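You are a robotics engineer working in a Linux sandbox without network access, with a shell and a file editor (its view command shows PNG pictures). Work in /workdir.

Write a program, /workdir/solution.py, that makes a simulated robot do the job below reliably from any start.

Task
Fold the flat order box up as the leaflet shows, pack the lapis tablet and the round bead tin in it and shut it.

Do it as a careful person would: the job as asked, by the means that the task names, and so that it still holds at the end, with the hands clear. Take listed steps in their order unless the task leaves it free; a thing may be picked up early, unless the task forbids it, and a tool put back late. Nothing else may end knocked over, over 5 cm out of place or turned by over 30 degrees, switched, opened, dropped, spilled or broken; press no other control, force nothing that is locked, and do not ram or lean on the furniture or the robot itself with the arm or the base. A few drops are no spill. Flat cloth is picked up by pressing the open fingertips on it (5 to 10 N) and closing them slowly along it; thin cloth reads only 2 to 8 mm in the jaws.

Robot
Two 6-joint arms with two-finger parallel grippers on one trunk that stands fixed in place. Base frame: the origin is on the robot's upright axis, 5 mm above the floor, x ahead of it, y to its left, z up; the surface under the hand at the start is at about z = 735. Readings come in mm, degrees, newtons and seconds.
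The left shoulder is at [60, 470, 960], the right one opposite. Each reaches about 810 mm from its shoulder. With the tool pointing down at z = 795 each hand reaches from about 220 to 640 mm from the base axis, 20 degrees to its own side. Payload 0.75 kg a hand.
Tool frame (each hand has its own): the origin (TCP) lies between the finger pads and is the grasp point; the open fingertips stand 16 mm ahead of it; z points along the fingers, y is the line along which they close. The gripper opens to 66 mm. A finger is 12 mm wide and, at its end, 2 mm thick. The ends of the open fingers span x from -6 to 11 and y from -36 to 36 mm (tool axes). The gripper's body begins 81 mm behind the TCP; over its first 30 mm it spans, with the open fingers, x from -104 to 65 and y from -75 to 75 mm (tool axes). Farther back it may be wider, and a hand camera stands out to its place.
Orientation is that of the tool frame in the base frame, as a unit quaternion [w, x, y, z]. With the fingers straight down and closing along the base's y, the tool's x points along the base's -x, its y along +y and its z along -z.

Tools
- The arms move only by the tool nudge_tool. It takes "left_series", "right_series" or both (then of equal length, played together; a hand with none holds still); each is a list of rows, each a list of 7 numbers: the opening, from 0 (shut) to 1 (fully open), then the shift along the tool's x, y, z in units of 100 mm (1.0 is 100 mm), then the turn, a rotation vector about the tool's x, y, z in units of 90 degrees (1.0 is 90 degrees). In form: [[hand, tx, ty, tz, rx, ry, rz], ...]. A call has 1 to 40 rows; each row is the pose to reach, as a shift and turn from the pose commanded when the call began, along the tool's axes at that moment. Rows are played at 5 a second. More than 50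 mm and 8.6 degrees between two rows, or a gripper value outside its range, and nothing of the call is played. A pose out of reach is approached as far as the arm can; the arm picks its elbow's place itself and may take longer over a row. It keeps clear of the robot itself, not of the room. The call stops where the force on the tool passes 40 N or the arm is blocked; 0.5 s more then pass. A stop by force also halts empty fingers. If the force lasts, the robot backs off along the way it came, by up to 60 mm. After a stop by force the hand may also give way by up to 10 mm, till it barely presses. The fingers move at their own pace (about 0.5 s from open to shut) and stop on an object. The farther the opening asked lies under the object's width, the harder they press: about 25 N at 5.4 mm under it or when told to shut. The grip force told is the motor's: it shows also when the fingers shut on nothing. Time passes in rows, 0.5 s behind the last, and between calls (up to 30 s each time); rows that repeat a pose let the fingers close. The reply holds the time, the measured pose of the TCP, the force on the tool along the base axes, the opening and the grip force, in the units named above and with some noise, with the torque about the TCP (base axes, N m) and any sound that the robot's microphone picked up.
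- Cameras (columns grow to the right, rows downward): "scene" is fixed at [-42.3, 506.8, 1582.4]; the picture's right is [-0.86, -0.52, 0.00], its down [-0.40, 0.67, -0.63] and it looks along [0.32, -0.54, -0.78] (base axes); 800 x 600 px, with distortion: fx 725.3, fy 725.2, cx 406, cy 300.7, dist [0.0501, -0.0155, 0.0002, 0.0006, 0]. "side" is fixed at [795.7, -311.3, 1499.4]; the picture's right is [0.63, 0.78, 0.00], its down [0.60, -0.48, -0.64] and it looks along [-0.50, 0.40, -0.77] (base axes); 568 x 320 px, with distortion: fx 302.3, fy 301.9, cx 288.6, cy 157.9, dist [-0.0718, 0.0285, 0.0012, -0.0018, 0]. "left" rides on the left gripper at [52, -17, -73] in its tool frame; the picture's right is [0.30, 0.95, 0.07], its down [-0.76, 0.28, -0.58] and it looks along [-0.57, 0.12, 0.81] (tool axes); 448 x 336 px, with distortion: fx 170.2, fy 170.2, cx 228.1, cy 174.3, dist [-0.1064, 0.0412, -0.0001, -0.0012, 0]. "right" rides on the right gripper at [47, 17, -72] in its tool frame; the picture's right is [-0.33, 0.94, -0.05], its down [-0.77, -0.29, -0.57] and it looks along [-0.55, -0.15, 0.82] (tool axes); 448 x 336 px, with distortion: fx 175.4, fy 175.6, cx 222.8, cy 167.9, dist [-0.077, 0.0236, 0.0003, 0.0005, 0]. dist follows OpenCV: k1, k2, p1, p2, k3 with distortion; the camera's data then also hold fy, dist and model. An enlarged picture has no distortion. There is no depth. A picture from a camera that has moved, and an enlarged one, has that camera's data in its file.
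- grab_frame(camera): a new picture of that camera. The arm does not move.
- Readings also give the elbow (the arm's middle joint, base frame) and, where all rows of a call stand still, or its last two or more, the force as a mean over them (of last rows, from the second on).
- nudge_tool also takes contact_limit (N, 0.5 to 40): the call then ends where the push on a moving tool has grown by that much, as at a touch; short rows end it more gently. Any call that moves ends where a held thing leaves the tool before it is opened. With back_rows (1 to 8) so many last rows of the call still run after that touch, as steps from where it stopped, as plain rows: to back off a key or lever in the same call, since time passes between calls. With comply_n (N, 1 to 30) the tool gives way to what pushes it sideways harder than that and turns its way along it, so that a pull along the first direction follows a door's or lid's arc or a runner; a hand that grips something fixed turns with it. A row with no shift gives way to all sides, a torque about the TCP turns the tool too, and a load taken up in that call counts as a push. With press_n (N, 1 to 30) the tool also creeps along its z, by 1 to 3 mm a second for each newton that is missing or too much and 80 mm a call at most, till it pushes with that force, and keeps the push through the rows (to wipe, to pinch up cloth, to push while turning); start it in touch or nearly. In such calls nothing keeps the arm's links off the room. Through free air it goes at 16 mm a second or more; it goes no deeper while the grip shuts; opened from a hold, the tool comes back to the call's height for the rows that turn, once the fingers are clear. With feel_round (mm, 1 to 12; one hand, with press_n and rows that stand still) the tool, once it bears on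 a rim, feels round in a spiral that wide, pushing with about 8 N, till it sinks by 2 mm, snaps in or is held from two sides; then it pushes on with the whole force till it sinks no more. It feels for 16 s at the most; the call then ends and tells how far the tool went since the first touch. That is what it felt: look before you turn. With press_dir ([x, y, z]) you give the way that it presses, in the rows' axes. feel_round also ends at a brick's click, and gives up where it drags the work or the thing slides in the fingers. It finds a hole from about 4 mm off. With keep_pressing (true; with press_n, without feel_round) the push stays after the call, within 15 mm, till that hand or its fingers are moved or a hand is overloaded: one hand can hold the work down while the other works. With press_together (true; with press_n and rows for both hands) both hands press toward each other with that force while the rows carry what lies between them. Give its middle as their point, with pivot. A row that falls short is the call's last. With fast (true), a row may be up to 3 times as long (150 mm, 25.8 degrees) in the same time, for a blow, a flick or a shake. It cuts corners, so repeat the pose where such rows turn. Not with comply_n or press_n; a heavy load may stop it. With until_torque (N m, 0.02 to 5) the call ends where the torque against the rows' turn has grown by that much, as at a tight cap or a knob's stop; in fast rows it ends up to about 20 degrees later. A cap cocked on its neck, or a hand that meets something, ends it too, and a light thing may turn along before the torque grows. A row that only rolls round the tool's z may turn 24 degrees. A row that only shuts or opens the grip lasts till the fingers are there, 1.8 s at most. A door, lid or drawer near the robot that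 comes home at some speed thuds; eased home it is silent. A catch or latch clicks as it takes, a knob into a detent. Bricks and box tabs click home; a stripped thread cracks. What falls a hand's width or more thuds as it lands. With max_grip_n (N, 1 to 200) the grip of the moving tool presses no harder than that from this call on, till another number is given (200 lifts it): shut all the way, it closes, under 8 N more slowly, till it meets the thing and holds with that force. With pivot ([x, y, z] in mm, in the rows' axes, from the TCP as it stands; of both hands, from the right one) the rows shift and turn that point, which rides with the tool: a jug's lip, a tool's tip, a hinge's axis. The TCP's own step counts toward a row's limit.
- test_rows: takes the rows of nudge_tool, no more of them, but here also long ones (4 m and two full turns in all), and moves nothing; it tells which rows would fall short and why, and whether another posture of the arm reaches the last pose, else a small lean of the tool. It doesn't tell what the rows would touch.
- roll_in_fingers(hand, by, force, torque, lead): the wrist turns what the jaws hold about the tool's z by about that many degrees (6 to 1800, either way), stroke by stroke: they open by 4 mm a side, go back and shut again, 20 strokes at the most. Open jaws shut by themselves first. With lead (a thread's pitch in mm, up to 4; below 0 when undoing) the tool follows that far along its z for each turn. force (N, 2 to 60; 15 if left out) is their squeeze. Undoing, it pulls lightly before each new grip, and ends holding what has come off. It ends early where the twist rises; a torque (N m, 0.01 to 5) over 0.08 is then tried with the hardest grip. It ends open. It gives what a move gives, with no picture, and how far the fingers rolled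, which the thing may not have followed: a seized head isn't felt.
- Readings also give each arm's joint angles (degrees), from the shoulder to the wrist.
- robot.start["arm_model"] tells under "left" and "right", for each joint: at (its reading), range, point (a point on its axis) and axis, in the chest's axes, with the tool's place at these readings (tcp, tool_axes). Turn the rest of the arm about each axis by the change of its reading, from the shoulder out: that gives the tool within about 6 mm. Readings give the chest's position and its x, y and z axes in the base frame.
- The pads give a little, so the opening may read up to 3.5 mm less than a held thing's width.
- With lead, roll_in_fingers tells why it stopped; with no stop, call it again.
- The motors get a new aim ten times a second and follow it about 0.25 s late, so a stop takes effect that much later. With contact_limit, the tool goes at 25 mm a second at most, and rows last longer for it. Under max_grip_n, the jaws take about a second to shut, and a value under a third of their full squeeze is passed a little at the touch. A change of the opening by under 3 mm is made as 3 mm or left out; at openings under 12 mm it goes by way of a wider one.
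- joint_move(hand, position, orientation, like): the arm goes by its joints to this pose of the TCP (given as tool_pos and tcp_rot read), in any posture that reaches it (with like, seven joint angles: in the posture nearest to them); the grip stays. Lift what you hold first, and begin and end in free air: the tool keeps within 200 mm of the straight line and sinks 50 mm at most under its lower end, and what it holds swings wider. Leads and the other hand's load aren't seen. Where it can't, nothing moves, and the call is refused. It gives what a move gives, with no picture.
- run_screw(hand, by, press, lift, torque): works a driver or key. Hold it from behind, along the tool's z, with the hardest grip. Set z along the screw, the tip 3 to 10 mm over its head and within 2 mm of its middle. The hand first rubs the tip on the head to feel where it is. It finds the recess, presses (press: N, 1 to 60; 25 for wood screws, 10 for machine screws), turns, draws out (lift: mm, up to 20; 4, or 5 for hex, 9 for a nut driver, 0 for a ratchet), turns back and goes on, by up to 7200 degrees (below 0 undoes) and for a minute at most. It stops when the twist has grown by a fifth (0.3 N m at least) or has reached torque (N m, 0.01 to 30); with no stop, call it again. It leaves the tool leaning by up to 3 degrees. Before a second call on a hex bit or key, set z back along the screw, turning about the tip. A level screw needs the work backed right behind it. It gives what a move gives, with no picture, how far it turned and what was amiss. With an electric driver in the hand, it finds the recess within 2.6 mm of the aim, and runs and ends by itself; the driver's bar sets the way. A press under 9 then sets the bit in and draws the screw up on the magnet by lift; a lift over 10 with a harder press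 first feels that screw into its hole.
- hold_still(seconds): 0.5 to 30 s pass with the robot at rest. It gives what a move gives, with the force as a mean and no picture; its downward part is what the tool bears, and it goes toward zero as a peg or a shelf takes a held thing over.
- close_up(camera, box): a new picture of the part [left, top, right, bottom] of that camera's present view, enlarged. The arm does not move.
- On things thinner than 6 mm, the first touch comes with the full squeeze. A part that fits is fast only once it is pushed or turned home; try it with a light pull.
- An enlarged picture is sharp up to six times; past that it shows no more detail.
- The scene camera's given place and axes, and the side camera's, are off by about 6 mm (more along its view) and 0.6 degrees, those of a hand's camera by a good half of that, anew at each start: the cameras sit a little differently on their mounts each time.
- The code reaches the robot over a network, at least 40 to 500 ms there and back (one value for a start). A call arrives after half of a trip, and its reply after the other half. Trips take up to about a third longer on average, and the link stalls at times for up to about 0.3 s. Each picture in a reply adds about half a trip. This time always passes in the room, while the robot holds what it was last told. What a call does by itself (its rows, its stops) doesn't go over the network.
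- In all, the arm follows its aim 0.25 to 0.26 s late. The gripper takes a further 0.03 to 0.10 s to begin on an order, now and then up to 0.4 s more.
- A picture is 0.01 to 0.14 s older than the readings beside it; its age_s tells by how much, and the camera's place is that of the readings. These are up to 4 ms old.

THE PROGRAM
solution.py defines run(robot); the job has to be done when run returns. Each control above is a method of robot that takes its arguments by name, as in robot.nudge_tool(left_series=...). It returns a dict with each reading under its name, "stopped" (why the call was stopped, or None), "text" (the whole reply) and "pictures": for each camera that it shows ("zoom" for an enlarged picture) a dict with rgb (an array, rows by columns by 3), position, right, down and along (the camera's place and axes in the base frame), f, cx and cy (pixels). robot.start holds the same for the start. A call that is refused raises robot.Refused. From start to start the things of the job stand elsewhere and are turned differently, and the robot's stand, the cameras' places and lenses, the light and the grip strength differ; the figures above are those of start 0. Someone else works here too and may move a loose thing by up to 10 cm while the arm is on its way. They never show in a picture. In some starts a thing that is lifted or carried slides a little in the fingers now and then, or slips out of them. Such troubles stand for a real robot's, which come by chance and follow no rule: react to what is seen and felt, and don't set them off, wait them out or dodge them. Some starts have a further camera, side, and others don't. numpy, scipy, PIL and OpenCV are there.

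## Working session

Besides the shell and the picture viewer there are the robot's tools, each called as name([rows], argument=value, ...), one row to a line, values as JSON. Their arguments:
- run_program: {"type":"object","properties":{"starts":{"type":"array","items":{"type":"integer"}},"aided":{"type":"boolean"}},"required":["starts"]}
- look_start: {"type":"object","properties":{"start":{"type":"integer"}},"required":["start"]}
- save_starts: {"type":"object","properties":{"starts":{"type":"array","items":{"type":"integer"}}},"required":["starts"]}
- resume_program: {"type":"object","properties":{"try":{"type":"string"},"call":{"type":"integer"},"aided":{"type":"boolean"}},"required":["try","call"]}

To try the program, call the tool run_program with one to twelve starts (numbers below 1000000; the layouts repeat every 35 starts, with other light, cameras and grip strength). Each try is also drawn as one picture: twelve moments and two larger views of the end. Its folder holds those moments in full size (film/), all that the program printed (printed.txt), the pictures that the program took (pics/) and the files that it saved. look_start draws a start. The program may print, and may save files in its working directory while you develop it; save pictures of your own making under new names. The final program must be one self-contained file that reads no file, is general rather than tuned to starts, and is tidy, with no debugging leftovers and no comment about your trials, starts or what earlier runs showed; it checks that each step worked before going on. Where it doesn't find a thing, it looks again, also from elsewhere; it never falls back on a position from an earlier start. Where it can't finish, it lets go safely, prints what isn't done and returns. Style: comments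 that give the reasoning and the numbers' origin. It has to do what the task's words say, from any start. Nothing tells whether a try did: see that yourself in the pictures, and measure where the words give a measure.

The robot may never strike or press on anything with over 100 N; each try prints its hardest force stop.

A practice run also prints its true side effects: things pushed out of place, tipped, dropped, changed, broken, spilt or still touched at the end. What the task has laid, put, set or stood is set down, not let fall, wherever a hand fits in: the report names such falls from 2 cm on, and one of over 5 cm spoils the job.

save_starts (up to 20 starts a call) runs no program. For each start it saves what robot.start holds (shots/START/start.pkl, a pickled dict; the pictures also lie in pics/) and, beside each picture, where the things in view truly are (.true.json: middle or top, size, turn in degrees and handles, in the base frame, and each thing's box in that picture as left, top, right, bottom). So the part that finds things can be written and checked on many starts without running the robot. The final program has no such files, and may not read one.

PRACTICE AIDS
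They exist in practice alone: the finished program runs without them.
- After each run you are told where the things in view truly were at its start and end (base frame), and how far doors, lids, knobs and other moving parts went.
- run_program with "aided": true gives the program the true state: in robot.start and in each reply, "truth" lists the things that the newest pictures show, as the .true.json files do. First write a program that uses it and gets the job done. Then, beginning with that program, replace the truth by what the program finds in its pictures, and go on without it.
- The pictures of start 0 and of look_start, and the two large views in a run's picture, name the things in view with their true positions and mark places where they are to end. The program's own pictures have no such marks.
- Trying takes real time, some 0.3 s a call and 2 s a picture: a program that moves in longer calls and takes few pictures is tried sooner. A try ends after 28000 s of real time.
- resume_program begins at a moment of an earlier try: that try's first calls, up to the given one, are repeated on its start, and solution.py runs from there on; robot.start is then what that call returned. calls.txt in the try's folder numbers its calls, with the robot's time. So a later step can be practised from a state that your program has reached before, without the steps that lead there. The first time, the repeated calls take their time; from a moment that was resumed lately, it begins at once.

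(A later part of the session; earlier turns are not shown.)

```bash
cd /workdir && cat src/10_geometry.py src/15_hand.py src/20_arm.py
```

```text
import re
from collections import namedtuple
from functools import lru_cache
from itertools import product

import cv2
import numpy as np
from numpy.linalg import inv, norm
from scipy.optimize import least_squares
from scipy.spatial.distance import cdist
from scipy.spatial.transform import Rotation


class Trouble(Exception):
    """A step could not be brought off."""


# ---------------------------------------------------------------- geometry

X, Y, Z = np.eye(3)


def unit(v):
    v = np.asarray(v, float)
    return v / norm(v)


def sin(deg):
    return np.sin(np.radians(deg))


def cos(deg):
    return np.cos(np.radians(deg))


def rx(a):
    return np.array([[1, 0, 0], [0, cos(a), -sin(a)], [0, sin(a), cos(a)]])


def ry(a):
    return np.array([[cos(a), 0, sin(a)], [0, 1, 0], [-sin(a), 0, cos(a)]])


def rz(a):
    return np.array([[cos(a), -sin(a), 0], [sin(a), cos(a), 0], [0, 0, 1]])


def about(axis, deg):
    return Rotation.from_rotvec(unit(axis) * deg, degrees=True).as_matrix()


def heading(v):
    return np.degrees(np.arctan2(v[1], v[0]))


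def wrap(deg):
    return (deg + 180) % 360 - 180


def pose(place=(0, 0, 0), axes=np.eye(3)):
    T = np.eye(4)
    T[:3, :3], T[:3, 3] = axes, place
    return T


def apply(T, points):
    return np.asarray(points, float) @ T[:3, :3].T + T[:3, 3]


def small(v):
    """The pose of a shift (mm) and a rotation vector (degrees)."""
    return pose(v[:3], cv2.Rodrigues(np.radians(np.asarray(v[3:6], float)))[0])


def between(A, B):
    """The shift and turn that lead from pose A to pose B, in A's axes."""
    D = inv(A) @ B
    return np.r_[D[:3, 3], Rotation.from_matrix(D[:3, :3]).as_rotvec(degrees=True)]


def aim(along, closing):
    """Tool axes with the fingers pointing `along`, closing as nearly along `closing` as can be."""
    z = unit(along)
    y = unit(closing - z * np.dot(z, closing))
    return np.column_stack([np.cross(y, z), y, z])


def raised(T, by):
    return pose(Z * by) @ T


def robust_fit(misses, doubt, values, rounds=4, trust=1.0):
    """Least squares in which a miss beyond 1 counts less and less, and each value is expected
    within its `doubt` of zero. Gives the values and their covariance."""
    for _ in range(rounds):
        now = misses(values)
        slopes = np.array([misses(values + step) - now for step in np.diag(doubt) / 1000]) * 1000
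        weighted = trust * slopes / (1 + now ** 2)
        covariance = inv(weighted @ slopes.T + np.eye(len(doubt)))
        values = values - doubt * (covariance @ (weighted @ now + values / doubt))
    return values, covariance * np.outer(doubt, doubt)


def paint(size, polygons):
    mask = np.zeros(size[::-1], np.uint8)
    for polygon in polygons:
        cv2.fillPoly(mask, [np.round(polygon * 16).astype(np.int32)], 1, shift=4)
    return mask


def lookup(mask, pixels):
    at = np.clip(np.round(pixels).astype(int), 0, np.array(mask.shape[1::-1]) - 1)
    return mask[at[..., 1], at[..., 0]]


class Grid:
    """A part of the table as seen from above, in square cells."""

    def __init__(self, low, high, cell):
        self.low, self.cell = np.asarray(low, float)[:2], cell
        self.xy = np.stack(np.meshgrid(*[np.arange(low[i], high[i] + cell / 2, cell) for i in (0, 1)]), -1)

    def at(self, height):
        return np.dstack([self.xy, np.full(self.xy.shape[:2], height)])

    def index(self, points):
        return (np.asarray(points)[..., :2] - self.low) / self.cell

    def paint(self, polygons):
        return paint(self.xy.shape[1::-1], map(self.index, polygons)) > 0

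    def hull(self, points):
        return self.paint([cv2.convexHull(np.float32(points[:, :2]))[:, 0]])

    def distance(self, mask):
        """How far each cell lies outside the mask, in mm; inside it, below zero."""
        outside, inside = (cv2.distanceTransform(np.uint8(m), cv2.DIST_L2, 5).clip(0, 999) for m in (~mask, mask))
        return (outside - inside + mask - .5) * self.cell


TABLE = Grid((0, -800), (900, 700), 5)      # all that the arms can reach


# ---------------------------------------------------------------- the hands

# A finger is a wedge, 9.7 by 2 mm at its tip. Per mm back from there, its half width, its
# thickness and the gap at its inner face grow by this much, and its middle drifts by this much
# along the tool's x (measured in pictures of it).
FINGER_WIDENS, FINGER_THICKENS, FINGER_GAP, FINGER_DRIFT = .275, .34, .09, -.075


def on_finger(side, opening, across, through, back):
    """A finger's point, `across` its width (-1 to 1) and `through` its thickness (0 to 1)."""
    grown = np.minimum(back, 65)
    y = opening / 2 + FINGER_GAP * grown + through * (2 + FINGER_THICKENS * grown)
    return np.stack([across * (4.85 + FINGER_WIDENS * grown) + FINGER_DRIFT * grown, side * y, -back], -1)


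def balls(xs, ys, zs, radius):
    return [(x, y, z, radius) for x in xs for y in ys for z in zs]


# The rest of a hand as balls that cover it, from the fingertips (measured in pictures of it).
HAND_BODY = np.array(balls((-29, -4, 21), range(-69, 70, 23), [-96], 12)     # the fingers' rail
                     + balls((-22, -4), (-15, 15), [-124], 26)               # motor
                     + balls([-4], [0], (-165, -205), 34)                    # wrist
                     + balls((-97, -70), (-11, 11), [-131], 25)              # housing on the back
                     + balls((30, 50), (-17, 17), [-100], 15))               # camera


@lru_cache(None)
def hand_balls(opening):
    """The whole hand as balls; the first eight are the fingers."""
    back = np.array([8, 22, 42, 64])
    return np.vstack([np.column_stack([on_finger(side, opening, 0, .5, back), 4 + FINGER_WIDENS * back])
                      for side in (1, -1)] + [HAND_BODY])


# ---------------------------------------------------------------- the arms

TIP = pose([4, 0, 16])      # every pose in this program is that of the fingertips, not the TCP
OPEN = 66.0
ROW_UNITS = np.repeat([100., 90.], 3)
# Link lengths, from the joint points in arm_model: the upper arm is cranked 60 by 300.
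UPPER, CRANK = np.hypot(60, 300), np.degrees(np.arctan2(60, 300))
FOREARM, HAND = 300.0, 200.0
TOOL_AT_ZERO = np.array([[0, 0, 1.], [0, 1, 0], [-1, 0, 0]])
# A joint rests off its command by SAG degrees per N m of weight, give or take the PLAY that
# friction holds it in (measured as reading minus command; the rest is learnt while moving).
SAG = np.array([.26, .175, .11, .55, .43, 1.6])
PLAY = np.array([.21, .6, .48, .2, .27, .25])
PLAY_PER_NM = np.array([0, .07, 0, 0, 0, 0])

# A point of a path: the fingertips' pose, the opening (None keeps it) and a force to bear on with.
Step = namedtuple("Step", "pose grip push", defaults=(None, np.zeros(3)))


class Arm:
    """One arm's kinematics, with the errors between command, reading and true pose."""

    def __init__(self, name, start):
        model = start["arm_model"][name]
        self.name = name
        self.side = 1 if name == "left" else -1
        self.shoulder = np.add(model["point"][1], [0, 0, start["chest position"][2]])
        self.limits = np.delete(model["range"], 2, 0)
        self.offset = np.zeros(6)       # true joint angle minus reading
        self.flex = np.zeros(6)         # more of that, per N m of weight
        self.way = np.zeros(6)          # which way each joint last turned, -1 to 1
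        self.learnt = np.zeros((2, 6))  # what SAG and PLAY miss, turning down and turning up
        self.update(start)
        self.sent = self.q
        self.goal = self.tip
        self.grip = self.width
        self.push = np.zeros(3)
        self.free = True
        self.in_step = False            # whether `sent` is known, or only guessed from the reading

    def update(self, reply):
        w, *xyz = reply[self.name + "_tcp_rot"]
        axes = Rotation.from_quat([*xyz, w]).as_matrix()
        self.read = pose(reply[self.name + "_tool_pos"], axes) @ TIP
        # The pose is steadier than the angles told; these only pick the wrist's posture.
        told = np.delete(reply[self.name + "_joint angles"], 2)
        told[[0, 3, 5]] *= -self.side
        self.q = self.solve(self.read, told)
        self.width = reply[self.name + "_grip_width"]
        self.force = np.array(reply[self.name + "_wrist_force"])

    def chain(self, q):
        """Fingertip pose, elbow, wrist and the six joint axes."""
        waist = rz(q[0])
        elbow = self.shoulder + waist @ ry(q[1] + CRANK) @ Z * UPPER
        fore = waist @ ry(q[1] + q[2] - 90) @ rx(q[3])
        wrist = elbow + fore[:, 0] * FOREARM
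        hand = fore @ ry(q[4]) @ rx(q[5])
        axes = np.array([Z, waist[:, 1], waist[:, 1], fore[:, 0], fore[:, 1], hand[:, 0]])
        return pose(wrist + hand[:, 0] * HAND, hand @ TOOL_AT_ZERO) @ TIP, elbow, wrist, axes

    def forward(self, q):
        return self.chain(q)[0]

    def tcp(self, q):
        return self.forward(q) @ inv(TIP)

    def solve(self, T, like=None):
        """Joint angles for a pose; out of reach, those of the stretched arm."""
        w = apply(T, -TIP[:3, 3] - HAND * Z) - self.shoulder
        d = np.clip(norm(w), 50, UPPER + FOREARM - .01)
        q0 = heading(w)
        q1 = heading([w[2], norm(w[:2])]) - CRANK - np.degrees(
            np.arccos((UPPER ** 2 + d * d - FOREARM ** 2) / (2 * UPPER * d)))
        q2 = CRANK + np.degrees(np.arccos((d * d - UPPER ** 2 - FOREARM ** 2) / (2 * UPPER * FOREARM)))
        W = (rz(q0) @ ry(q1 + q2 - 90)).T @ T[:3, :3] @ TOOL_AT_ZERO.T
        q = np.array([q0, q1, q2, heading([-W[2, 0], W[1, 0]]),
                      np.degrees(np.arccos(np.clip(W[0, 0], -1, 1))), heading([W[0, 2], W[0, 1]])])
        flipped = wrap(q * [1, 1, 1, 1, -1, 1] + [0, 0, 0, 180, 0, 180])
        if like is not None and abs(flipped - like).sum() < abs(q - like).sum():
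            return flipped
        return q

    def slack(self, q):
        """Degrees left to the nearest joint limit, or to an elbow too straight to steer."""
        return min((q - self.limits[:, 0]).min(), (self.limits[:, 1] - q).min(), q[2] - CRANK - 10)

    def body(self, q, opening):
        """Balls (x, y, z, radius) that cover the fingers, the rest of the hand and the forearm."""
        T, elbow, wrist, _ = self.chain(q)
        hand = hand_balls(round(opening))
        forearm = np.linspace([*wrist, 36], [*elbow, 42], 7)
        return np.vstack([np.column_stack([apply(T, hand[:, :3]), hand[:, 3]]), forearm])

    def weight(self, q):
        """Torque of the links' weight on each joint, N m (rough masses: only its shape matters)."""
        T, elbow, wrist, axes = self.chain(q)
        places = np.array([self.shoulder, self.shoulder, elbow, wrist, wrist, wrist])
        torque = np.zeros(6)
        for kg, centre, borne_by in ((.8, .3 * self.shoulder + .7 * elbow, 2), (.75, (elbow + wrist) / 2, 3),
                                     (.9, apply(T, [-16, 0, -136]), 6)):
            lever = (centre - places) / 1000
            torque[:borne_by] += (9.81 * kg * (lever[:, 0] * axes[:, 1] - lever[:, 1] * axes[:, 0]))[:borne_by]
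        return torque

    def torque(self, q, force):
        """Joint torques, N m, that make the fingertips bear on with this force."""
        T, elbow, wrist, axes = self.chain(q)
        places = np.array([self.shoulder, self.shoulder, elbow, wrist, wrist, wrist])
        return (np.cross(T[:3, 3] - places, force) * axes).sum(1) / 1000

    def true_pose(self, q):
        return self.forward(q + self.offset + self.flex * self.weight(q))

    @property
    def tip(self):
        return self.true_pose(self.q)

    def reading_for(self, T, like=None):
        q = self.solve(T, like)
        return q - self.offset - self.flex * self.weight(q)

    def lag(self, q, way):
        """Reading minus command for joints that came to rest turning that way."""
        load = self.weight(q)
        learnt = (self.learnt[0] * (1 - way) + self.learnt[1] * (1 + way)) / 2
        return SAG * load - way * (PLAY + PLAY_PER_NM * abs(load)) + learnt

    def learn(self, rate):
        miss = np.clip(self.q - self.sent - self.lag(self.q, self.way), -.6, .6)
        self.learnt[0] += rate * miss * (self.way < -.9)
        self.learnt[1] += rate * miss * (self.way > .9)
        self.learnt = np.clip(self.learnt, -1.5, 1.5)


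class Arms:
    """Moves both arms through true fingertip poses, ahead of their sag and friction."""

    def __init__(self, robot):
        self.robot = robot
        self.left, self.right = self.both = Arm("left", robot.start), Arm("right", robot.start)
        self.clicks = 0

    def other(self, arm):
        return self.left if arm is self.right else self.right

    def call(self, tool, **arguments):
        reply = getattr(self.robot, tool)(**arguments)
        for arm in self.both:
            arm.update(reply)
        self.clicks += reply["text"].count("click")
        return reply

    def swing(self, arm, T):
        """Go by the joints, through free air. This also tells us the command anew."""
        q = arm.reading_for(T)
        way = np.sign(q - arm.q)
        sent = q - arm.lag(q, way)
        tcp = arm.tcp(sent)
        like = np.insert(sent, 2, 0)
        like[[0, 4, 6]] *= -arm.side
        self.call("joint_move", hand=arm.name, position=tcp[:3, 3].tolist(), like=like.tolist(),
                  orientation=np.roll(Rotation.from_matrix(tcp[:3, :3]).as_quat(), 1).tolist())
        arm.way, arm.sent, arm.goal, arm.in_step = way, sent, T, True

    def move(self, paths, speed=120, free=True, rest=0, **options):
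        """Follow {arm: [Step or pose, ...]} at `speed` mm/s; lists of equal length go in step.
        `free` says that the hands end in the air, so the joints' lag can be learnt from them."""
        legs = {arm: [p if isinstance(p, Step) else Step(p) for p in (path if isinstance(path, list) else [path])]
                for arm, path in paths.items()}
        rows = {arm: [] for arm in legs}
        state = {arm: (Step(arm.goal, arm.grip, arm.push), arm.way,
                       arm.q if arm.free else arm.reading_for(arm.goal, arm.q)) for arm in legs}
        for k in range(max(map(len, legs.values()))):
            ends = {arm: leg[min(k, len(leg) - 1)] for arm, leg in legs.items()}
            spans = {arm: between(state[arm][0].pose, ends[arm].pose) for arm in legs}
            # Five rows a second. A degree of turn counts as 4 mm, what it moves the wrist by,
            # and a newton as 1 mm, what the arm gives under it.
            length = max(max(norm(s[:3]), 4 * norm(s[3:]), norm(ends[arm].push - state[arm][0].push))
                         for arm, s in spans.items())
            count = int(length * 5 / speed + .9) or 1
            for arm, end in ends.items():
                begin, way, q = state[arm]
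                end = end._replace(grip=begin.grip) if end.grip is None else end
                for t in np.arange(1, count + 1) / count:
                    before, q = q, arm.reading_for(begin.pose @ small(spans[arm] * t), q)
                    if arm.slack(q) < 2:
                        raise Trouble(f"the {arm.name} arm cannot reach {q.round()}")
                    way = np.clip(way + (q - before) / .04, -1, 1)
                    push = begin.push + (end.push - begin.push) * t
                    extra = SAG * arm.torque(q, push) if push.any() else 0
                    if end.push.any():
                        way = way * np.minimum(1, abs(q - before) / .02)   # at rest, friction needs no help
                    rows[arm].append((q - arm.lag(q, way) + extra, begin.grip + (end.grip - begin.grip) * t))
                state[arm] = end, way, q
        for arm in legs:
            rows[arm] += rows[arm][-1:] * rest
            (arm.goal, arm.grip, arm.push), arm.way, _ = state[arm]
            arm.free = free
        done = self.play(rows, options)
        if done and free:
            for arm in legs:
                arm.learn(.5)
        return done

    def play(self, rows, options):
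        """Send joint-space rows as nudges, halving any that pass 50 mm or 8.6 degrees."""
        todo = [{arm: (arm.tcp(q), grip) for arm, (q, grip) in zip(rows, row)} for row in zip(*rows.values())]
        while todo:
            first = last = {arm: (arm.tcp(arm.sent), arm.grip) for arm in self.both}
            series = []
            while todo and len(series) < 40:
                steps = {arm: between(last[arm][0], T) for arm, (T, _) in todo[0].items()}
                if any(norm(s[:3]) > 49 or norm(s[3:]) > 8.3 for s in steps.values()):
                    todo.insert(0, {arm: (last[arm][0] @ small(s / 2), todo[0][arm][1]) for arm, s in steps.items()})
                    continue
                last = todo.pop(0)
                series.append({arm: [grip / OPEN, *(between(first[arm][0], T) / ROW_UNITS).tolist()]
                               for arm, (T, grip) in last.items()})
                if any(norm(row[4:]) > 1.3 for row in series[-1].values()):
                    break       # a rotation vector wraps round at half a turn
            reply = self.call("nudge_tool", **options,
                              **{arm.name + "_series": [row[arm] for row in series] for arm in last})
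            for arm, (T, _) in last.items():
                arm.sent = arm.solve(T @ TIP, arm.q)
            if reply["stopped"] or "short by" in reply["text"]:
                for arm in self.both:
                    arm.sent, arm.in_step = arm.q - arm.lag(arm.q, 0 * arm.way), False
                let_go = re.search(r"row (\d+).*left the tool", reply["text"])
                if not let_go:
                    for arm in self.both:
                        arm.goal, arm.push = arm.tip, np.zeros(3)
                    return False
                # Card that gives way in the jaws stops a call like a lost load, and slackens both
                # hands. Go on: whoever carries something checks the grip afterwards.
                left = [{arm: (first[arm][0] @ small(row[1:] * ROW_UNITS), row[0] * OPEN) for arm, row in both.items()}
                        for both in series[int(let_go[1]) - 1:]]
                todo = [{**first, **row} for row in left + todo]
        return True

    def settle(self, arm, within=1.0):
        """Repeat the goal until the fingertips read that near to it."""
        for _ in range(4):
            if norm(between(arm.tip, arm.goal)[:3]) < within:
                break
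            self.move({arm: arm.goal})
```

```bash
cd /workdir && cat src/30_box.py src/35_vision.py src/37_eyes.py
```

```text
# ---------------------------------------------------------------- the box

# The blank as it lies flat, in mm from the middle of its floor, measured in pictures of it:
# y runs to the front wall, x to the far side, z up from the table.
CARD = 3.0
SIDE_X, EAR_Y, FRONT_Y, BACK_Y, WING_X = 81.5, 73.3, 76.5, -76.7, 77.0      # creases
WALL = 48.0
LID_Y, FLAP_Y = BACK_Y - WALL, -267.9
FRONT_END, BACK_END = 177.5, -307.0
EAR_IN, EAR_OUT = 84.5, 127.3
SIDES = {-1: "near", 1: "far"}

# `out` points from the crease at `hinge` out over the panel.
Panel = namedtuple("Panel", "parent hinge out outline")


def mirrored(*half):
    return np.array(half + tuple((-x, y) for x, y in half[::-1]), np.float32)


def make_panels():
    panels = {
        "floor": Panel(None, BACK_Y * Y, Y, mirrored((SIDE_X, BACK_Y), (SIDE_X, FRONT_Y))),
        "front wall": Panel("floor", FRONT_Y * Y, Y, mirrored((82.6, FRONT_Y), (82.6, 124.6))),
        "wall top": Panel("front wall", 124.6 * Y, Y, mirrored((78.3, 124.6), (78.3, 131.4))),
        "inner wall": Panel("wall top", 131.4 * Y, Y, mirrored(
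            (78.3, 131.4), (75.5, FRONT_END), (62, FRONT_END), (60, 180.5), (29, 180.5), (27, FRONT_END))),
        "back wall": Panel("floor", BACK_Y * Y, -Y, mirrored((81.3, LID_Y), (81.3, BACK_Y))),
        "lid": Panel("back wall", LID_Y * Y, -Y, mirrored((77.3, FLAP_Y), (77.3, LID_Y))),
        "flap": Panel("lid", FLAP_Y * Y, -Y, mirrored((60.5, BACK_END), (72, FLAP_Y)))}
    for k, name in SIDES.items():
        def shape(*corners):
            return (np.array(corners) * [k, 1])[::k].astype(np.float32)

        panels[name + " side"] = Panel("floor", k * SIDE_X * X, k * X, shape(
            (SIDE_X, -EAR_Y), (129.3, -EAR_Y), (129.3, EAR_Y), (SIDE_X, EAR_Y)))
        panels[name + " front ear"] = Panel(name + " side", EAR_Y * Y, Y, shape(
            (EAR_IN, EAR_Y), (EAR_OUT, EAR_Y), (EAR_OUT, 113.6), (117.3, 133), (EAR_IN, 133)))
        panels[name + " back ear"] = Panel(name + " side", -EAR_Y * Y, -Y, shape(
            (EAR_IN, -127.6), (117.5, -127.6), (EAR_OUT, -108), (EAR_OUT, -EAR_Y), (EAR_IN, -EAR_Y)))
        panels[name + " wing"] = Panel("lid", k * WING_X * X, k * X, shape(
            (WING_X, -260), (117, -245), (117, -174), (109, -158), (101, -146), (93, -137), (85, -132),
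            (WING_X, -131)))
    return panels


PANELS = make_panels()


def rim(outline, step=4):
    """Points along an anticlockwise outline, clear of its corners, and its outward normals there."""
    points, normals = [], []
    for a, b in zip(outline, np.roll(outline, -1, 0)):
        length, along = norm(b - a), unit(b - a)
        for t in np.linspace(2.5, length - 2.5, int((length - 3) / step)):
            points.append([*a + along * t, CARD / 2])
            normals.append([along[1], -along[0], 0])
    return np.array(points), np.array(normals)


RIMS = {name: rim(panel.outline) for name, panel in PANELS.items()}


def slab(name):
    """The corners of a panel's two faces."""
    outline = PANELS[name].outline
    return [np.column_stack([outline, np.full(len(outline), z)]) for z in (0, CARD)]


def creased(name, angle):
    """How a fold of `angle` degrees moves a panel against its parent."""
    panel = PANELS[name]
    hinge = panel.hinge + CARD / 2 * Z
    turn = rx(angle * panel.out[1]) if panel.out[1] else ry(-angle * panel.out[0])
    return pose(hinge - turn @ hinge, turn)


class Box:
    """Where the box stands and how far each crease is folded. The floor's angle is how far the
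    tray is tipped up about its back crease."""

    def __init__(self, frame, angles=None):
        self.frame = frame
        self.angles = dict(angles or dict.fromkeys(PANELS, 0.0))

    def folded(self, changes):
        return Box(self.frame, {**self.angles, **changes})

    def put(self, frame):
        return Box(frame, self.angles)

    def places(self):
        """For each panel, the pose that takes its flat coordinates into the base frame."""
        places = {None: self.frame}
        for name, panel in PANELS.items():
            places[name] = places[panel.parent] @ creased(name, self.angles[name])
        del places[None]
        return places

    def faces(self):
        return [apply(T, face) for name, T in self.places().items() for face in slab(name)]

    def edges(self):
        return np.vstack([apply(T, RIMS[name][0][::3]) for name, T in self.places().items()])


# ---------------------------------------------------------------- pictures

CARD_COLOUR = np.array([1.16, 1, .84])      # its mean hue over many cameras; each is balanced to it


def told_pose(picture):
    axes = np.column_stack([picture["right"], picture["down"], picture["along"]])
    return pose(picture["position"], Rotation.from_matrix(axes).as_matrix())


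class Camera:
    """What has to be put right in a camera's place and colours."""

    def __init__(self, name, picture, arm):
        self.name, self.arm, self.gain = name, arm, np.ones(3)
        self.told = inv(arm.read) @ told_pose(picture) if arm else told_pose(picture)
        self.mount = self.told      # its true pose; for a hand camera, seen from the fingertips

    def true_pose(self, view):
        error = self.mount @ inv(self.told)
        if self.arm:
            error = self.arm.true_pose(view.q) @ error @ inv(self.arm.forward(view.q))
        return error @ view.told

    def balance(self, view, blank):
        points = apply(blank.frame, Grid((-60, -260), (60, 160), 10).at(CARD))
        rgb = view.colours(view.pixels(points))[:, view.shows(points)[1]]
        if rgb.shape[1] > 50:
            self.gain = self.gain * CARD_COLOUR / np.median(rgb / rgb[1], 1)


class View:
    """A picture, the camera that took it, and the balls that stood in its way."""

    def __init__(self, camera, picture, screens):
        self.camera, self.screens = camera, screens
        self.rgb = cv2.GaussianBlur(picture["rgb"].astype(np.float32), (0, 0), .7) + 8
        self.focal = np.array([picture["f"], picture.get("fy", picture["f"])])
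        self.centre = np.array([picture["cx"], picture["cy"]])
        self.dist = np.zeros(5) if picture.get("dist") is None else picture["dist"]
        self.size = np.array(self.rgb.shape[1::-1])
        self.told = told_pose(picture)
        self.q = camera.arm and camera.arm.q
        self.pose = camera.true_pose(self)

    def pixels(self, points, camera=None):
        p = apply(inv(self.pose if camera is None else camera), points)
        x, y = (np.clip(p[..., i] / np.maximum(p[..., 2], 1), -3, 3) for i in (0, 1))
        k1, k2, p1, p2, k3 = self.dist
        r2 = x * x + y * y
        bent = np.minimum(r2, 1.5 * norm(self.centre / self.focal) ** 2)   # the model holds in view only
        scale = 1 + bent * (k1 + bent * (k2 + bent * k3))
        return self.centre + self.focal * np.stack([x * scale + 2 * p1 * x * y + p2 * (r2 + 2 * x * x),
                                                    y * scale + 2 * p2 * x * y + p1 * (r2 + 2 * y * y)], -1)

    def grain(self, points):
        """How many mm a pixel covers at these points."""
        return np.maximum(apply(inv(self.pose), points)[..., 2], 1) / self.focal[0]

    def sees(self, points):
        at = self.pixels(points)
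        rays, centres = points - self.pose[:3, 3], self.screens[:, :3] - self.pose[:3, 3]
        lengths = norm(rays, axis=-1, keepdims=True)
        along = np.float32(rays / lengths) @ np.float32(centres.T)
        grazing = np.sqrt(np.maximum((centres ** 2).sum(1) - (self.screens[:, 3] + 3) ** 2, 0))
        return ((at > 1) & (at < self.size - 2)).all(-1) & ~((along > grazing) & (along < lengths)).any(-1)

    def colours(self, pixels):
        """Red, green and blue at these pixels; outside the picture black."""
        found = cv2.remap(self.rgb, pixels.astype(np.float32).reshape(len(pixels), -1, 2), None,
                          cv2.INTER_LINEAR, borderValue=(1, 1, 1))
        return np.moveaxis(found.reshape(*pixels.shape[:-1], 3) * self.camera.gain, -1, 0)

    def shows(self, points):
        """Which of these points are in sight, and which of them look like card and like mat."""
        seen, rgb = self.sees(points), self.colours(self.pixels(points))
        return seen, seen & is_card(rgb), seen & is_mat(rgb)

    def shadows(self, box):
        """The parts of the table that the box's faces hide."""
        eye, table = self.pose[:3, 3], box.frame[2, 3]
        return [eye + (face - eye) * (eye[2] - table) / np.maximum(eye[2] - face[:, 2:], 10) for face in box.faces()]

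    def across(self, points, along, outward):
        """Pixels of points on edges that run `along`, and the picture's normals of these edges."""
        at = self.pixels(points)
        normals = (self.pixels(points + along) - at)[:, ::-1] * [1, -1]
        normals /= norm(normals, axis=1, keepdims=True) + 1e-9
        return at, normals * np.sign((normals * (self.pixels(points + outward) - at)).sum(1, keepdims=True))

    def find_edges(self, at, normals, reach, judge):
        """Search `reach` pixels along the normals for the sharpest step that `judge` accepts."""
        steps = np.arange(-reach - 3, reach + 3.1, .5)
        rgb = self.colours(at[:, None] + normals[:, None] * steps[:, None])
        slope = abs(rgb[:2, :, 5:-7] - rgb[:2, :, 7:-5]).sum(0)
        merit = slope * judge(rgb[:, :, :-12], rgb[:, :, 12:]) * (np.minimum(rgb[0, :, :-12], rgb[0, :, 12:]) > 8)
        rows, best = np.arange(len(at)), merit.argmax(1).clip(1, slope.shape[1] - 2)
        before, peak, after = (slope[rows, best + i] for i in (-1, 0, 1))
        shift = steps[6:-6][best] + np.clip((after - before) / (4 * peak - 2 * before - 2 * after + 1e-6), -1, 1) / 2
        return at + normals * shift[:, None], merit[rows, best] > 14


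def warmth(rgb):
    """About 0.24 for card, 0 for grey, and below that for the mat."""
    return np.log(rgb[0] / np.sqrt(rgb[1] * rgb[2]))


def greenness(rgb):
    """About -0.02 for card, paper and the arms; for the mat 0.04 under glare, else 0.1 or more."""
    return np.log(rgb[1] / rgb[0] ** .6 / rgb[2] ** .4)


def is_card(rgb):
    return (warmth(rgb) > .05) & (rgb[0] > 70)


def is_mat(rgb):
    return (greenness(rgb) > .025) & (rgb[1] > np.maximum(rgb[0], .72 * rgb[2])) & (rgb[1] > 40)


def card_on_mat(inside, outside):
    return (warmth(inside) > np.maximum(warmth(outside) + .2, .03)) & (outside[1] > 1.05 * outside[0])


def finger_on_anything(inside, outside):
    return (inside.max(0) < 110) & (outside[1] > 1.4 * inside[1])


class Outline:
    """Edges found in a picture, and the points of a model that belong on them."""

    def __init__(self, view, places):
        self.view, self.places, self.points = view, places, {}
        self.found, self.normals = np.zeros((2, 0, 2))

    def search(self, name, points, at, normals, reach, judge):
        if len(points):
            found, good = self.view.find_edges(at, normals, reach, judge)
            self.points[name] = points[good]
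            self.found, self.normals = np.vstack([self.found, found[good]]), np.vstack([self.normals, normals[good]])

    def model(self, places=None):
        places = places or self.places
        return np.vstack([np.zeros((0, 3))] + [apply(places[name], p) for name, p in self.points.items()])

    def misses(self, places=None, camera=None):
        """Pixels by which the model would miss the edges from these places or this camera."""
        return ((self.view.pixels(self.model(places), camera) - self.found) * self.normals).sum(1)


def box_outline(view, box, reach):
    """Where the box's edges stand against the mat."""
    outline, mask = Outline(view, box.places()), paint(view.size, map(view.pixels, box.faces()))
    for name, T in outline.places.items():
        points, out = RIMS[name]
        sight = apply(inv(T), view.pose[:3, 3]) - points
        # Of a cut edge's two borders, the outline is the one between a seen and an unseen face.
        face = -np.sign((sight * out).sum(1) * sight[:, 2])[:, None] * Z
        points = points + face * CARD / 2
        at, normals = view.across(apply(T, points), np.cross(out, Z) @ T[:3, :3].T, (out + face) @ T[:3, :3].T)
        bare = lookup(mask, at + 3 * normals) + lookup(mask, at + 5 * normals) == 0
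        bare &= ((at > 4) & (at < view.size - 5)).all(1) & view.sees(apply(T, points))
        outline.search(name, points[bare], at[bare], normals[bare], reach, card_on_mat)
    return outline


def finger_outline(view, reach):
    """Where the ends of its own fingers show in a hand camera whose pose is told from them."""
    edges = []
    for side in (1, -1):
        flats = [0, -side, -FINGER_GAP], [0, side, FINGER_GAP + FINGER_THICKENS]
        for v, flat in enumerate(flats):
            edges += [(on_finger(side, view.opening, u, v, 0), X, flat, Z) for u in np.linspace(-.7, .7, 5)]
            for u in (1, -1):
                edge = on_finger(side, view.opening, u, v, np.arange(3, 22, 2))
                edges += [(point, edge[1] - edge[0], flat, [u, 0, FINGER_WIDENS + u * FINGER_DRIFT]) for point in edge]
    points, along, one, other = np.array(edges).transpose(1, 0, 2)
    sight = view.pose[:3, 3] - points
    bare = (sight * one).sum(1) * (sight * other).sum(1) < 0
    outline = Outline(view, {"hand": np.eye(4)})
    outline.search("hand", points[bare], *view.across(points[bare], along[bare], (one + other)[bare]),
                   reach, finger_on_anything)
    return outline


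def fit_camera(view, outline_within, reaches=(16, 8, 4, 2), doubt=(20, 4)):
    """Move the view's camera, by about `doubt` mm and degrees at most, until an outline fits.
    Gives the number of edge points that agree and the covariance of the camera's pose."""
    first = view.pose
    shift = np.zeros(6)
    for reach in reaches:
        outline = outline_within(reach)
        shift, covariance = robust_fit(lambda v: outline.misses(camera=first @ small(v)) * 4 / reach,
                                       np.repeat(doubt, 3), shift)
        view.pose = first @ small(shift)
    return (abs(outline.misses()) < .7).sum(), covariance


def fit_box(views, box):
    """The box's place and folds, near the given ones, that best fit its outline in all views, and
    how many mm its place is still in doubt. A hand camera counts for more than a fixed one, since
    it shares what is left of its arm's errors."""
    def shaped(v):
        return Box(box.frame @ pose([*v[:2], 0], rz(v[2])), {n: box.angles[n] + d for n, d in zip(PANELS, v[3:])})

    def misses(v):
        places, shifts = shaped(v).places(), v[3 + len(PANELS):].reshape(-1, 3)
        return np.concatenate([outline.misses(places, pose(shift) @ outline.view.pose)
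                               for outline, shift in zip(outlines, shifts)]) * grain / np.hypot(reach / 4, grain / 2)

    doubt = np.concatenate([[15, 15, 5], [2] * len(PANELS)] + [[.5, .5, 1.5] if v.camera.arm else [2, 2, 1] for v in views])
    values = 0. * doubt
    for reach in (20, 10, 5, 3):
        outlines = [box_outline(v, shaped(values), np.clip(round(reach / v.grain(box.frame[:3, 3])), 2, 30)) for v in views]
        grain = np.concatenate([outline.view.grain(outline.model()) for outline in outlines])
        # Neighbouring edge points err together, so ten of them count as one.
        values, covariance = robust_fit(misses, doubt, values, 3, .1)
    return shaped(values), np.sqrt(np.diag(covariance)[:3] @ [1, 1, 4])


def misfit(views, box):
    """The share of the box that looks like mat."""
    points = np.vstack([apply(T, (RIMS[name][0] + RIMS[name][0].mean(0)) / 2) for name, T in box.places().items()])
    seen, _, mat = np.sum([view.shows(points) for view in views], (0, 2))
    return mat / max(seen, 1)


def find_box(view, box):
    """The best place in a picture for this shape, with card inside it and mat around it, for
    either way round. Each comes with a score between 0 and 1."""
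    place = box.frame[:3, 3]
    _, card, mat = np.float32(view.shows(TABLE.at(place[2])))
    sight, near, found = view.pose[:3, 3] - place, Grid((-350, -350), (350, 350), TABLE.cell), []
    for turn in range(-90, 270, 5):
        inside = near.paint(face - face[:, 2:] * sight / sight[2] for face in box.put(pose(axes=rz(turn))).faces())
        ring = ~inside & (near.distance(inside) < 20)
        score = cv2.filter2D(card - mat, -1, inside / inside.sum(), borderType=cv2.BORDER_CONSTANT)
        score *= cv2.filter2D(mat, -1, ring / ring.sum(), borderType=cv2.BORDER_CONSTANT)
        found.append((score.max(), box.put(pose([*TABLE.xy.reshape(-1, 2)[score.argmax()], place[2]], rz(turn)))))
    return [max(half, key=lambda scored: scored[0]) for half in (found[:36], found[36:])]


def fluting(view, T, name):
    """How strongly the flutes show where a panel's cut edge would be: light and dark take turns
    along it every few mm, which gives 0.1 or more, against 0.02 on plain card."""
    points, out = RIMS[name]
    cut = (out[:, 0] * np.sign(points[:, 0]) > .7) & ((apply(inv(T), view.pose[:3, 3]) * out).sum(1) > (points * out).sum(1))
    if not cut.any():
        return 0
    ends = apply(T, points[cut, None] + np.cross(out[cut], Z)[:, None] * np.arange(-3, 4)[:, None])
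    rgb = view.colours(view.pixels(ends))
    steps = np.minimum(abs(np.log(rgb[0, :, 2:] / rgb[0, :, :-2])), .25).mean(1)
    return (steps * view.sees(ends[:, 3]) * (warmth(rgb).min(1) > 0)).mean()


def measure_fold(views, box, name, expected):
    """A crease's angle, by trying them all. Its panel should hide card and no mat, and have flutes
    at its edge; where neither tells, the angle nearest to the expected one wins."""
    angles = np.arange(-20., 131., 1.5)
    shapes = [box.folded({name: a}) for a in angles]
    swept = np.vstack([apply(shape.places()[name], slab(name)[0]) for shape in shapes])
    near = Grid(swept.min(0) - 60, swept.max(0) + 60, 1.5)
    # Scaled so that a strip of 1 mm along the edge, flutes of 0.01 and 10 degrees weigh the same.
    scores = -abs(angles - expected) / 10
    width = np.ptp(PANELS[name].outline @ PANELS[name].out[1::-1])
    for view in views:
        _, card, mat = np.float32(view.shows(near.at(box.frame[2, 3])))
        for i, shape in enumerate(shapes):
            scores[i] += (card / 2 - mat)[near.paint(view.shadows(shape))].sum() * near.cell ** 2 / width
            scores[i] += 100 * max(0, fluting(view, shape.places()[name], name) - .04)
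    return angles[scores.argmax()]


# The two things to pack: length, width, height and corner radius. Sizes differ by up to 8 %.
ITEMS = {"tablet": np.array([76.5, 48.5, 17, 8]), "tin": np.array([53, 53, 18, 26.5])}
Item = namedtuple("Item", "name frame size")        # frame: middle of its underside, x along its length


def find_item(views, name, area, base, allowed):
    """The place in this grid where an item's shape is neither mat nor card in any view, and its
    surroundings are; None if there is no such place."""
    # The tin's side mirrors the mat, so only its lid tells.
    sights = [view.shows(area.at(base + height)) for view in views for height in (17, 12 if name == "tin" else 2)]
    seen, card, mat = np.any(sights, 0)
    solid = np.float32(np.where(card | mat, -1, seen))
    reach = area.cell * round(60 / area.cell)
    near, best, found = Grid((-reach, -reach), (reach, reach), area.cell), 1.2, None
    for scale, turn in product((.94, 1, 1.06), [0] if name == "tin" else range(0, 180, 4)):
        size = ITEMS[name] * scale
        beyond = abs(near.xy @ rz(turn)[:2, :2]) - size[:2] / 2 + size[3]
        outside = norm(np.maximum(beyond, 0), axis=-1) + np.minimum(beyond.max(-1), 0) - size[3]
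        inner, outer = (outside < 0) * np.exp(outside / 8), (outside > 0) * np.exp(-outside / 5)
        score = cv2.filter2D(solid, -1, inner / inner.sum() - outer / outer.sum(), borderType=cv2.BORDER_CONSTANT)
        score *= allowed
        if score.max() > best:
            best = score.max()
            found = Item(name, pose([*area.xy.reshape(-1, 2)[score.argmax()], base], rz(turn)), size)
    return found


class Eyes:
    """Takes the pictures."""

    def __init__(self, robot, arms):
        self.robot, self.arms = robot, arms
        pictures, hands = robot.start["pictures"], {arm.name: arm for arm in arms}
        self.cameras = {name: Camera(name, picture, hands.get(name)) for name, picture in pictures.items()}
        self.fixed = [name for name in pictures if name not in hands]
        self.first = {name: self.develop(name, picture) for name, picture in pictures.items()}

    def develop(self, name, picture):
        screens = []
        for arm in self.arms:
            q = arm.solve(arm.tip)
            body, upper_arm = arm.body(q, arm.width), np.linspace([*arm.chain(q)[1], 42], [*arm.shoulder, 50], 7)
            screens += [body[:8]] if arm.name == name else [body, upper_arm]
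        return View(self.cameras[name], picture, np.vstack(screens))

    def whole(self, name):
        return self.develop(name, self.robot.grab_frame(camera=name)["pictures"][name])

    def close_ups(self, points, arms):
        """Views of these points from the fixed cameras and these arms, as far as they are in sight."""
        views = []
        for name in [arm.name for arm in arms] + self.fixed:
            camera, lens = self.cameras[name], self.first[name]
            at = lens.pixels(points, camera.arm.tip @ camera.mount if camera.arm else camera.mount)
            low, high = (np.clip(corner, 0, lens.size).astype(int) for corner in (at.min(0), at.max(0)))
            if (high - low > .7 * lens.size).any():
                views.append(self.whole(name))
            elif (high - low > 10).all():
                reply = self.robot.close_up(camera=name, box=[*low.tolist(), *high.tolist()])
                views.append(self.develop(name, reply["pictures"]["zoom"]))
        return views


def padded(points, by):
    return np.vstack([points + by * way for way in (X, -X, Y, -Y)])


# ---------------------------------------------------------------- calibration

# A hand camera's pose as measured against the blank while it lay in its place number `lie`,
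# or, with no `lie`, against its own fingers.
Sighting = namedtuple("Sighting", "camera q lie pose weight")

# How far each error may be expected to go: joint offsets, flex per N m, the camera's mount.
ERROR_SIZES = np.array([2, 2, 2, 2, 2, 2, .01, .08, .25, 1, 1, 1, 3, 3, 4, .5, .5, .5])
# What the errors leave unexplained at the fingertips, in mm and degrees.
ARM_SCATTER, FINGER_SCATTER = np.repeat([.6, .15], 3), np.repeat([.2, 1.], 3)


class Calibration:
    """Finds the errors of the arms' readings, with the flat blank as the target."""

    def __init__(self, cameras):
        self.cameras, self.sightings, self.lies = cameras, [], []
        self.errors = np.zeros((2, len(ERROR_SIZES)))

    def note(self, view, lie, T, covariance, scatter):
        lever = inv(view.camera.mount)[:3, 3]
        scatter = scatter * np.block([[np.eye(3), np.cross(np.eye(3), np.radians(lever))], [np.zeros((3, 3)), np.eye(3)]])
        self.sightings.append(Sighting(view.camera, view.q, lie, T, inv(np.linalg.cholesky(covariance + scatter @ scatter.T))))

    def sight_fingers(self, view):
        view.pose = view.camera.told
        count, covariance = fit_camera(view, lambda reach: finger_outline(view, reach), (14, 8, 4, 2), (3, .35))
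        if count > 25:
            self.note(view, None, view.pose, covariance, FINGER_SCATTER)
        view.pose = view.camera.true_pose(view)
        return count > 25

    def sight_blank(self, view):
        blank = Box(self.lies[-1])
        view.pose = view.camera.true_pose(view)
        count, covariance = fit_camera(view, lambda reach: box_outline(view, blank, reach), (24, 16, 8, 4, 2))
        if count > 70:
            self.note(view, len(self.lies) - 1, inv(blank.frame) @ view.pose, covariance, ARM_SCATTER)
            self.solve()
        return count > 70

    def misses(self, sighting):
        camera = sighting.camera
        expected = camera.mount
        if sighting.lie is not None:
            expected = inv(self.lies[sighting.lie]) @ camera.arm.true_pose(sighting.q) @ expected
        return sighting.weight @ between(sighting.pose, expected)

    def solve(self):
        """Set the arms' errors and the blank's places to fit all sightings."""
        def misses(change):
            values = first + change
            self.errors = values[:self.errors.size].reshape(2, -1)
            for camera, errors in zip(self.cameras, self.errors * ERROR_SIZES):
                camera.arm.offset, camera.arm.flex, camera.mount = errors[:6], errors[6:12], camera.told @ small(errors[12:])
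            height, *lies = values[self.errors.size:]
            self.lies = [pose([x, y, height], rz(turn)) for x, y, turn in np.reshape(lies, (-1, 3))]
            return np.concatenate([self.errors.ravel(), change[self.errors.size:] / 100, *map(self.misses, self.sightings)])

        first = np.r_[self.errors.ravel(), self.lies[-1][2, 3],
                      np.ravel([[*T[:2, 3], heading(T[:, 0])] for T in self.lies])]
        misses(least_squares(misses, 0 * first, loss="soft_l1", f_scale=2, max_nfev=30, ftol=1e-4).x)

    def agrees(self):
        """Whether the blank has lain still in its last place. If not, those sightings are dropped."""
        last = len(self.lies) - 1
        fits = [abs(self.misses(s)).max() < 6 for s in self.sightings if s.lie == last]
        if fits.count(True) >= 6 and fits.count(False) < 2:
            return True
        self.sightings = [s for s in self.sightings if s.lie != last]
        self.solve()
        return False
```

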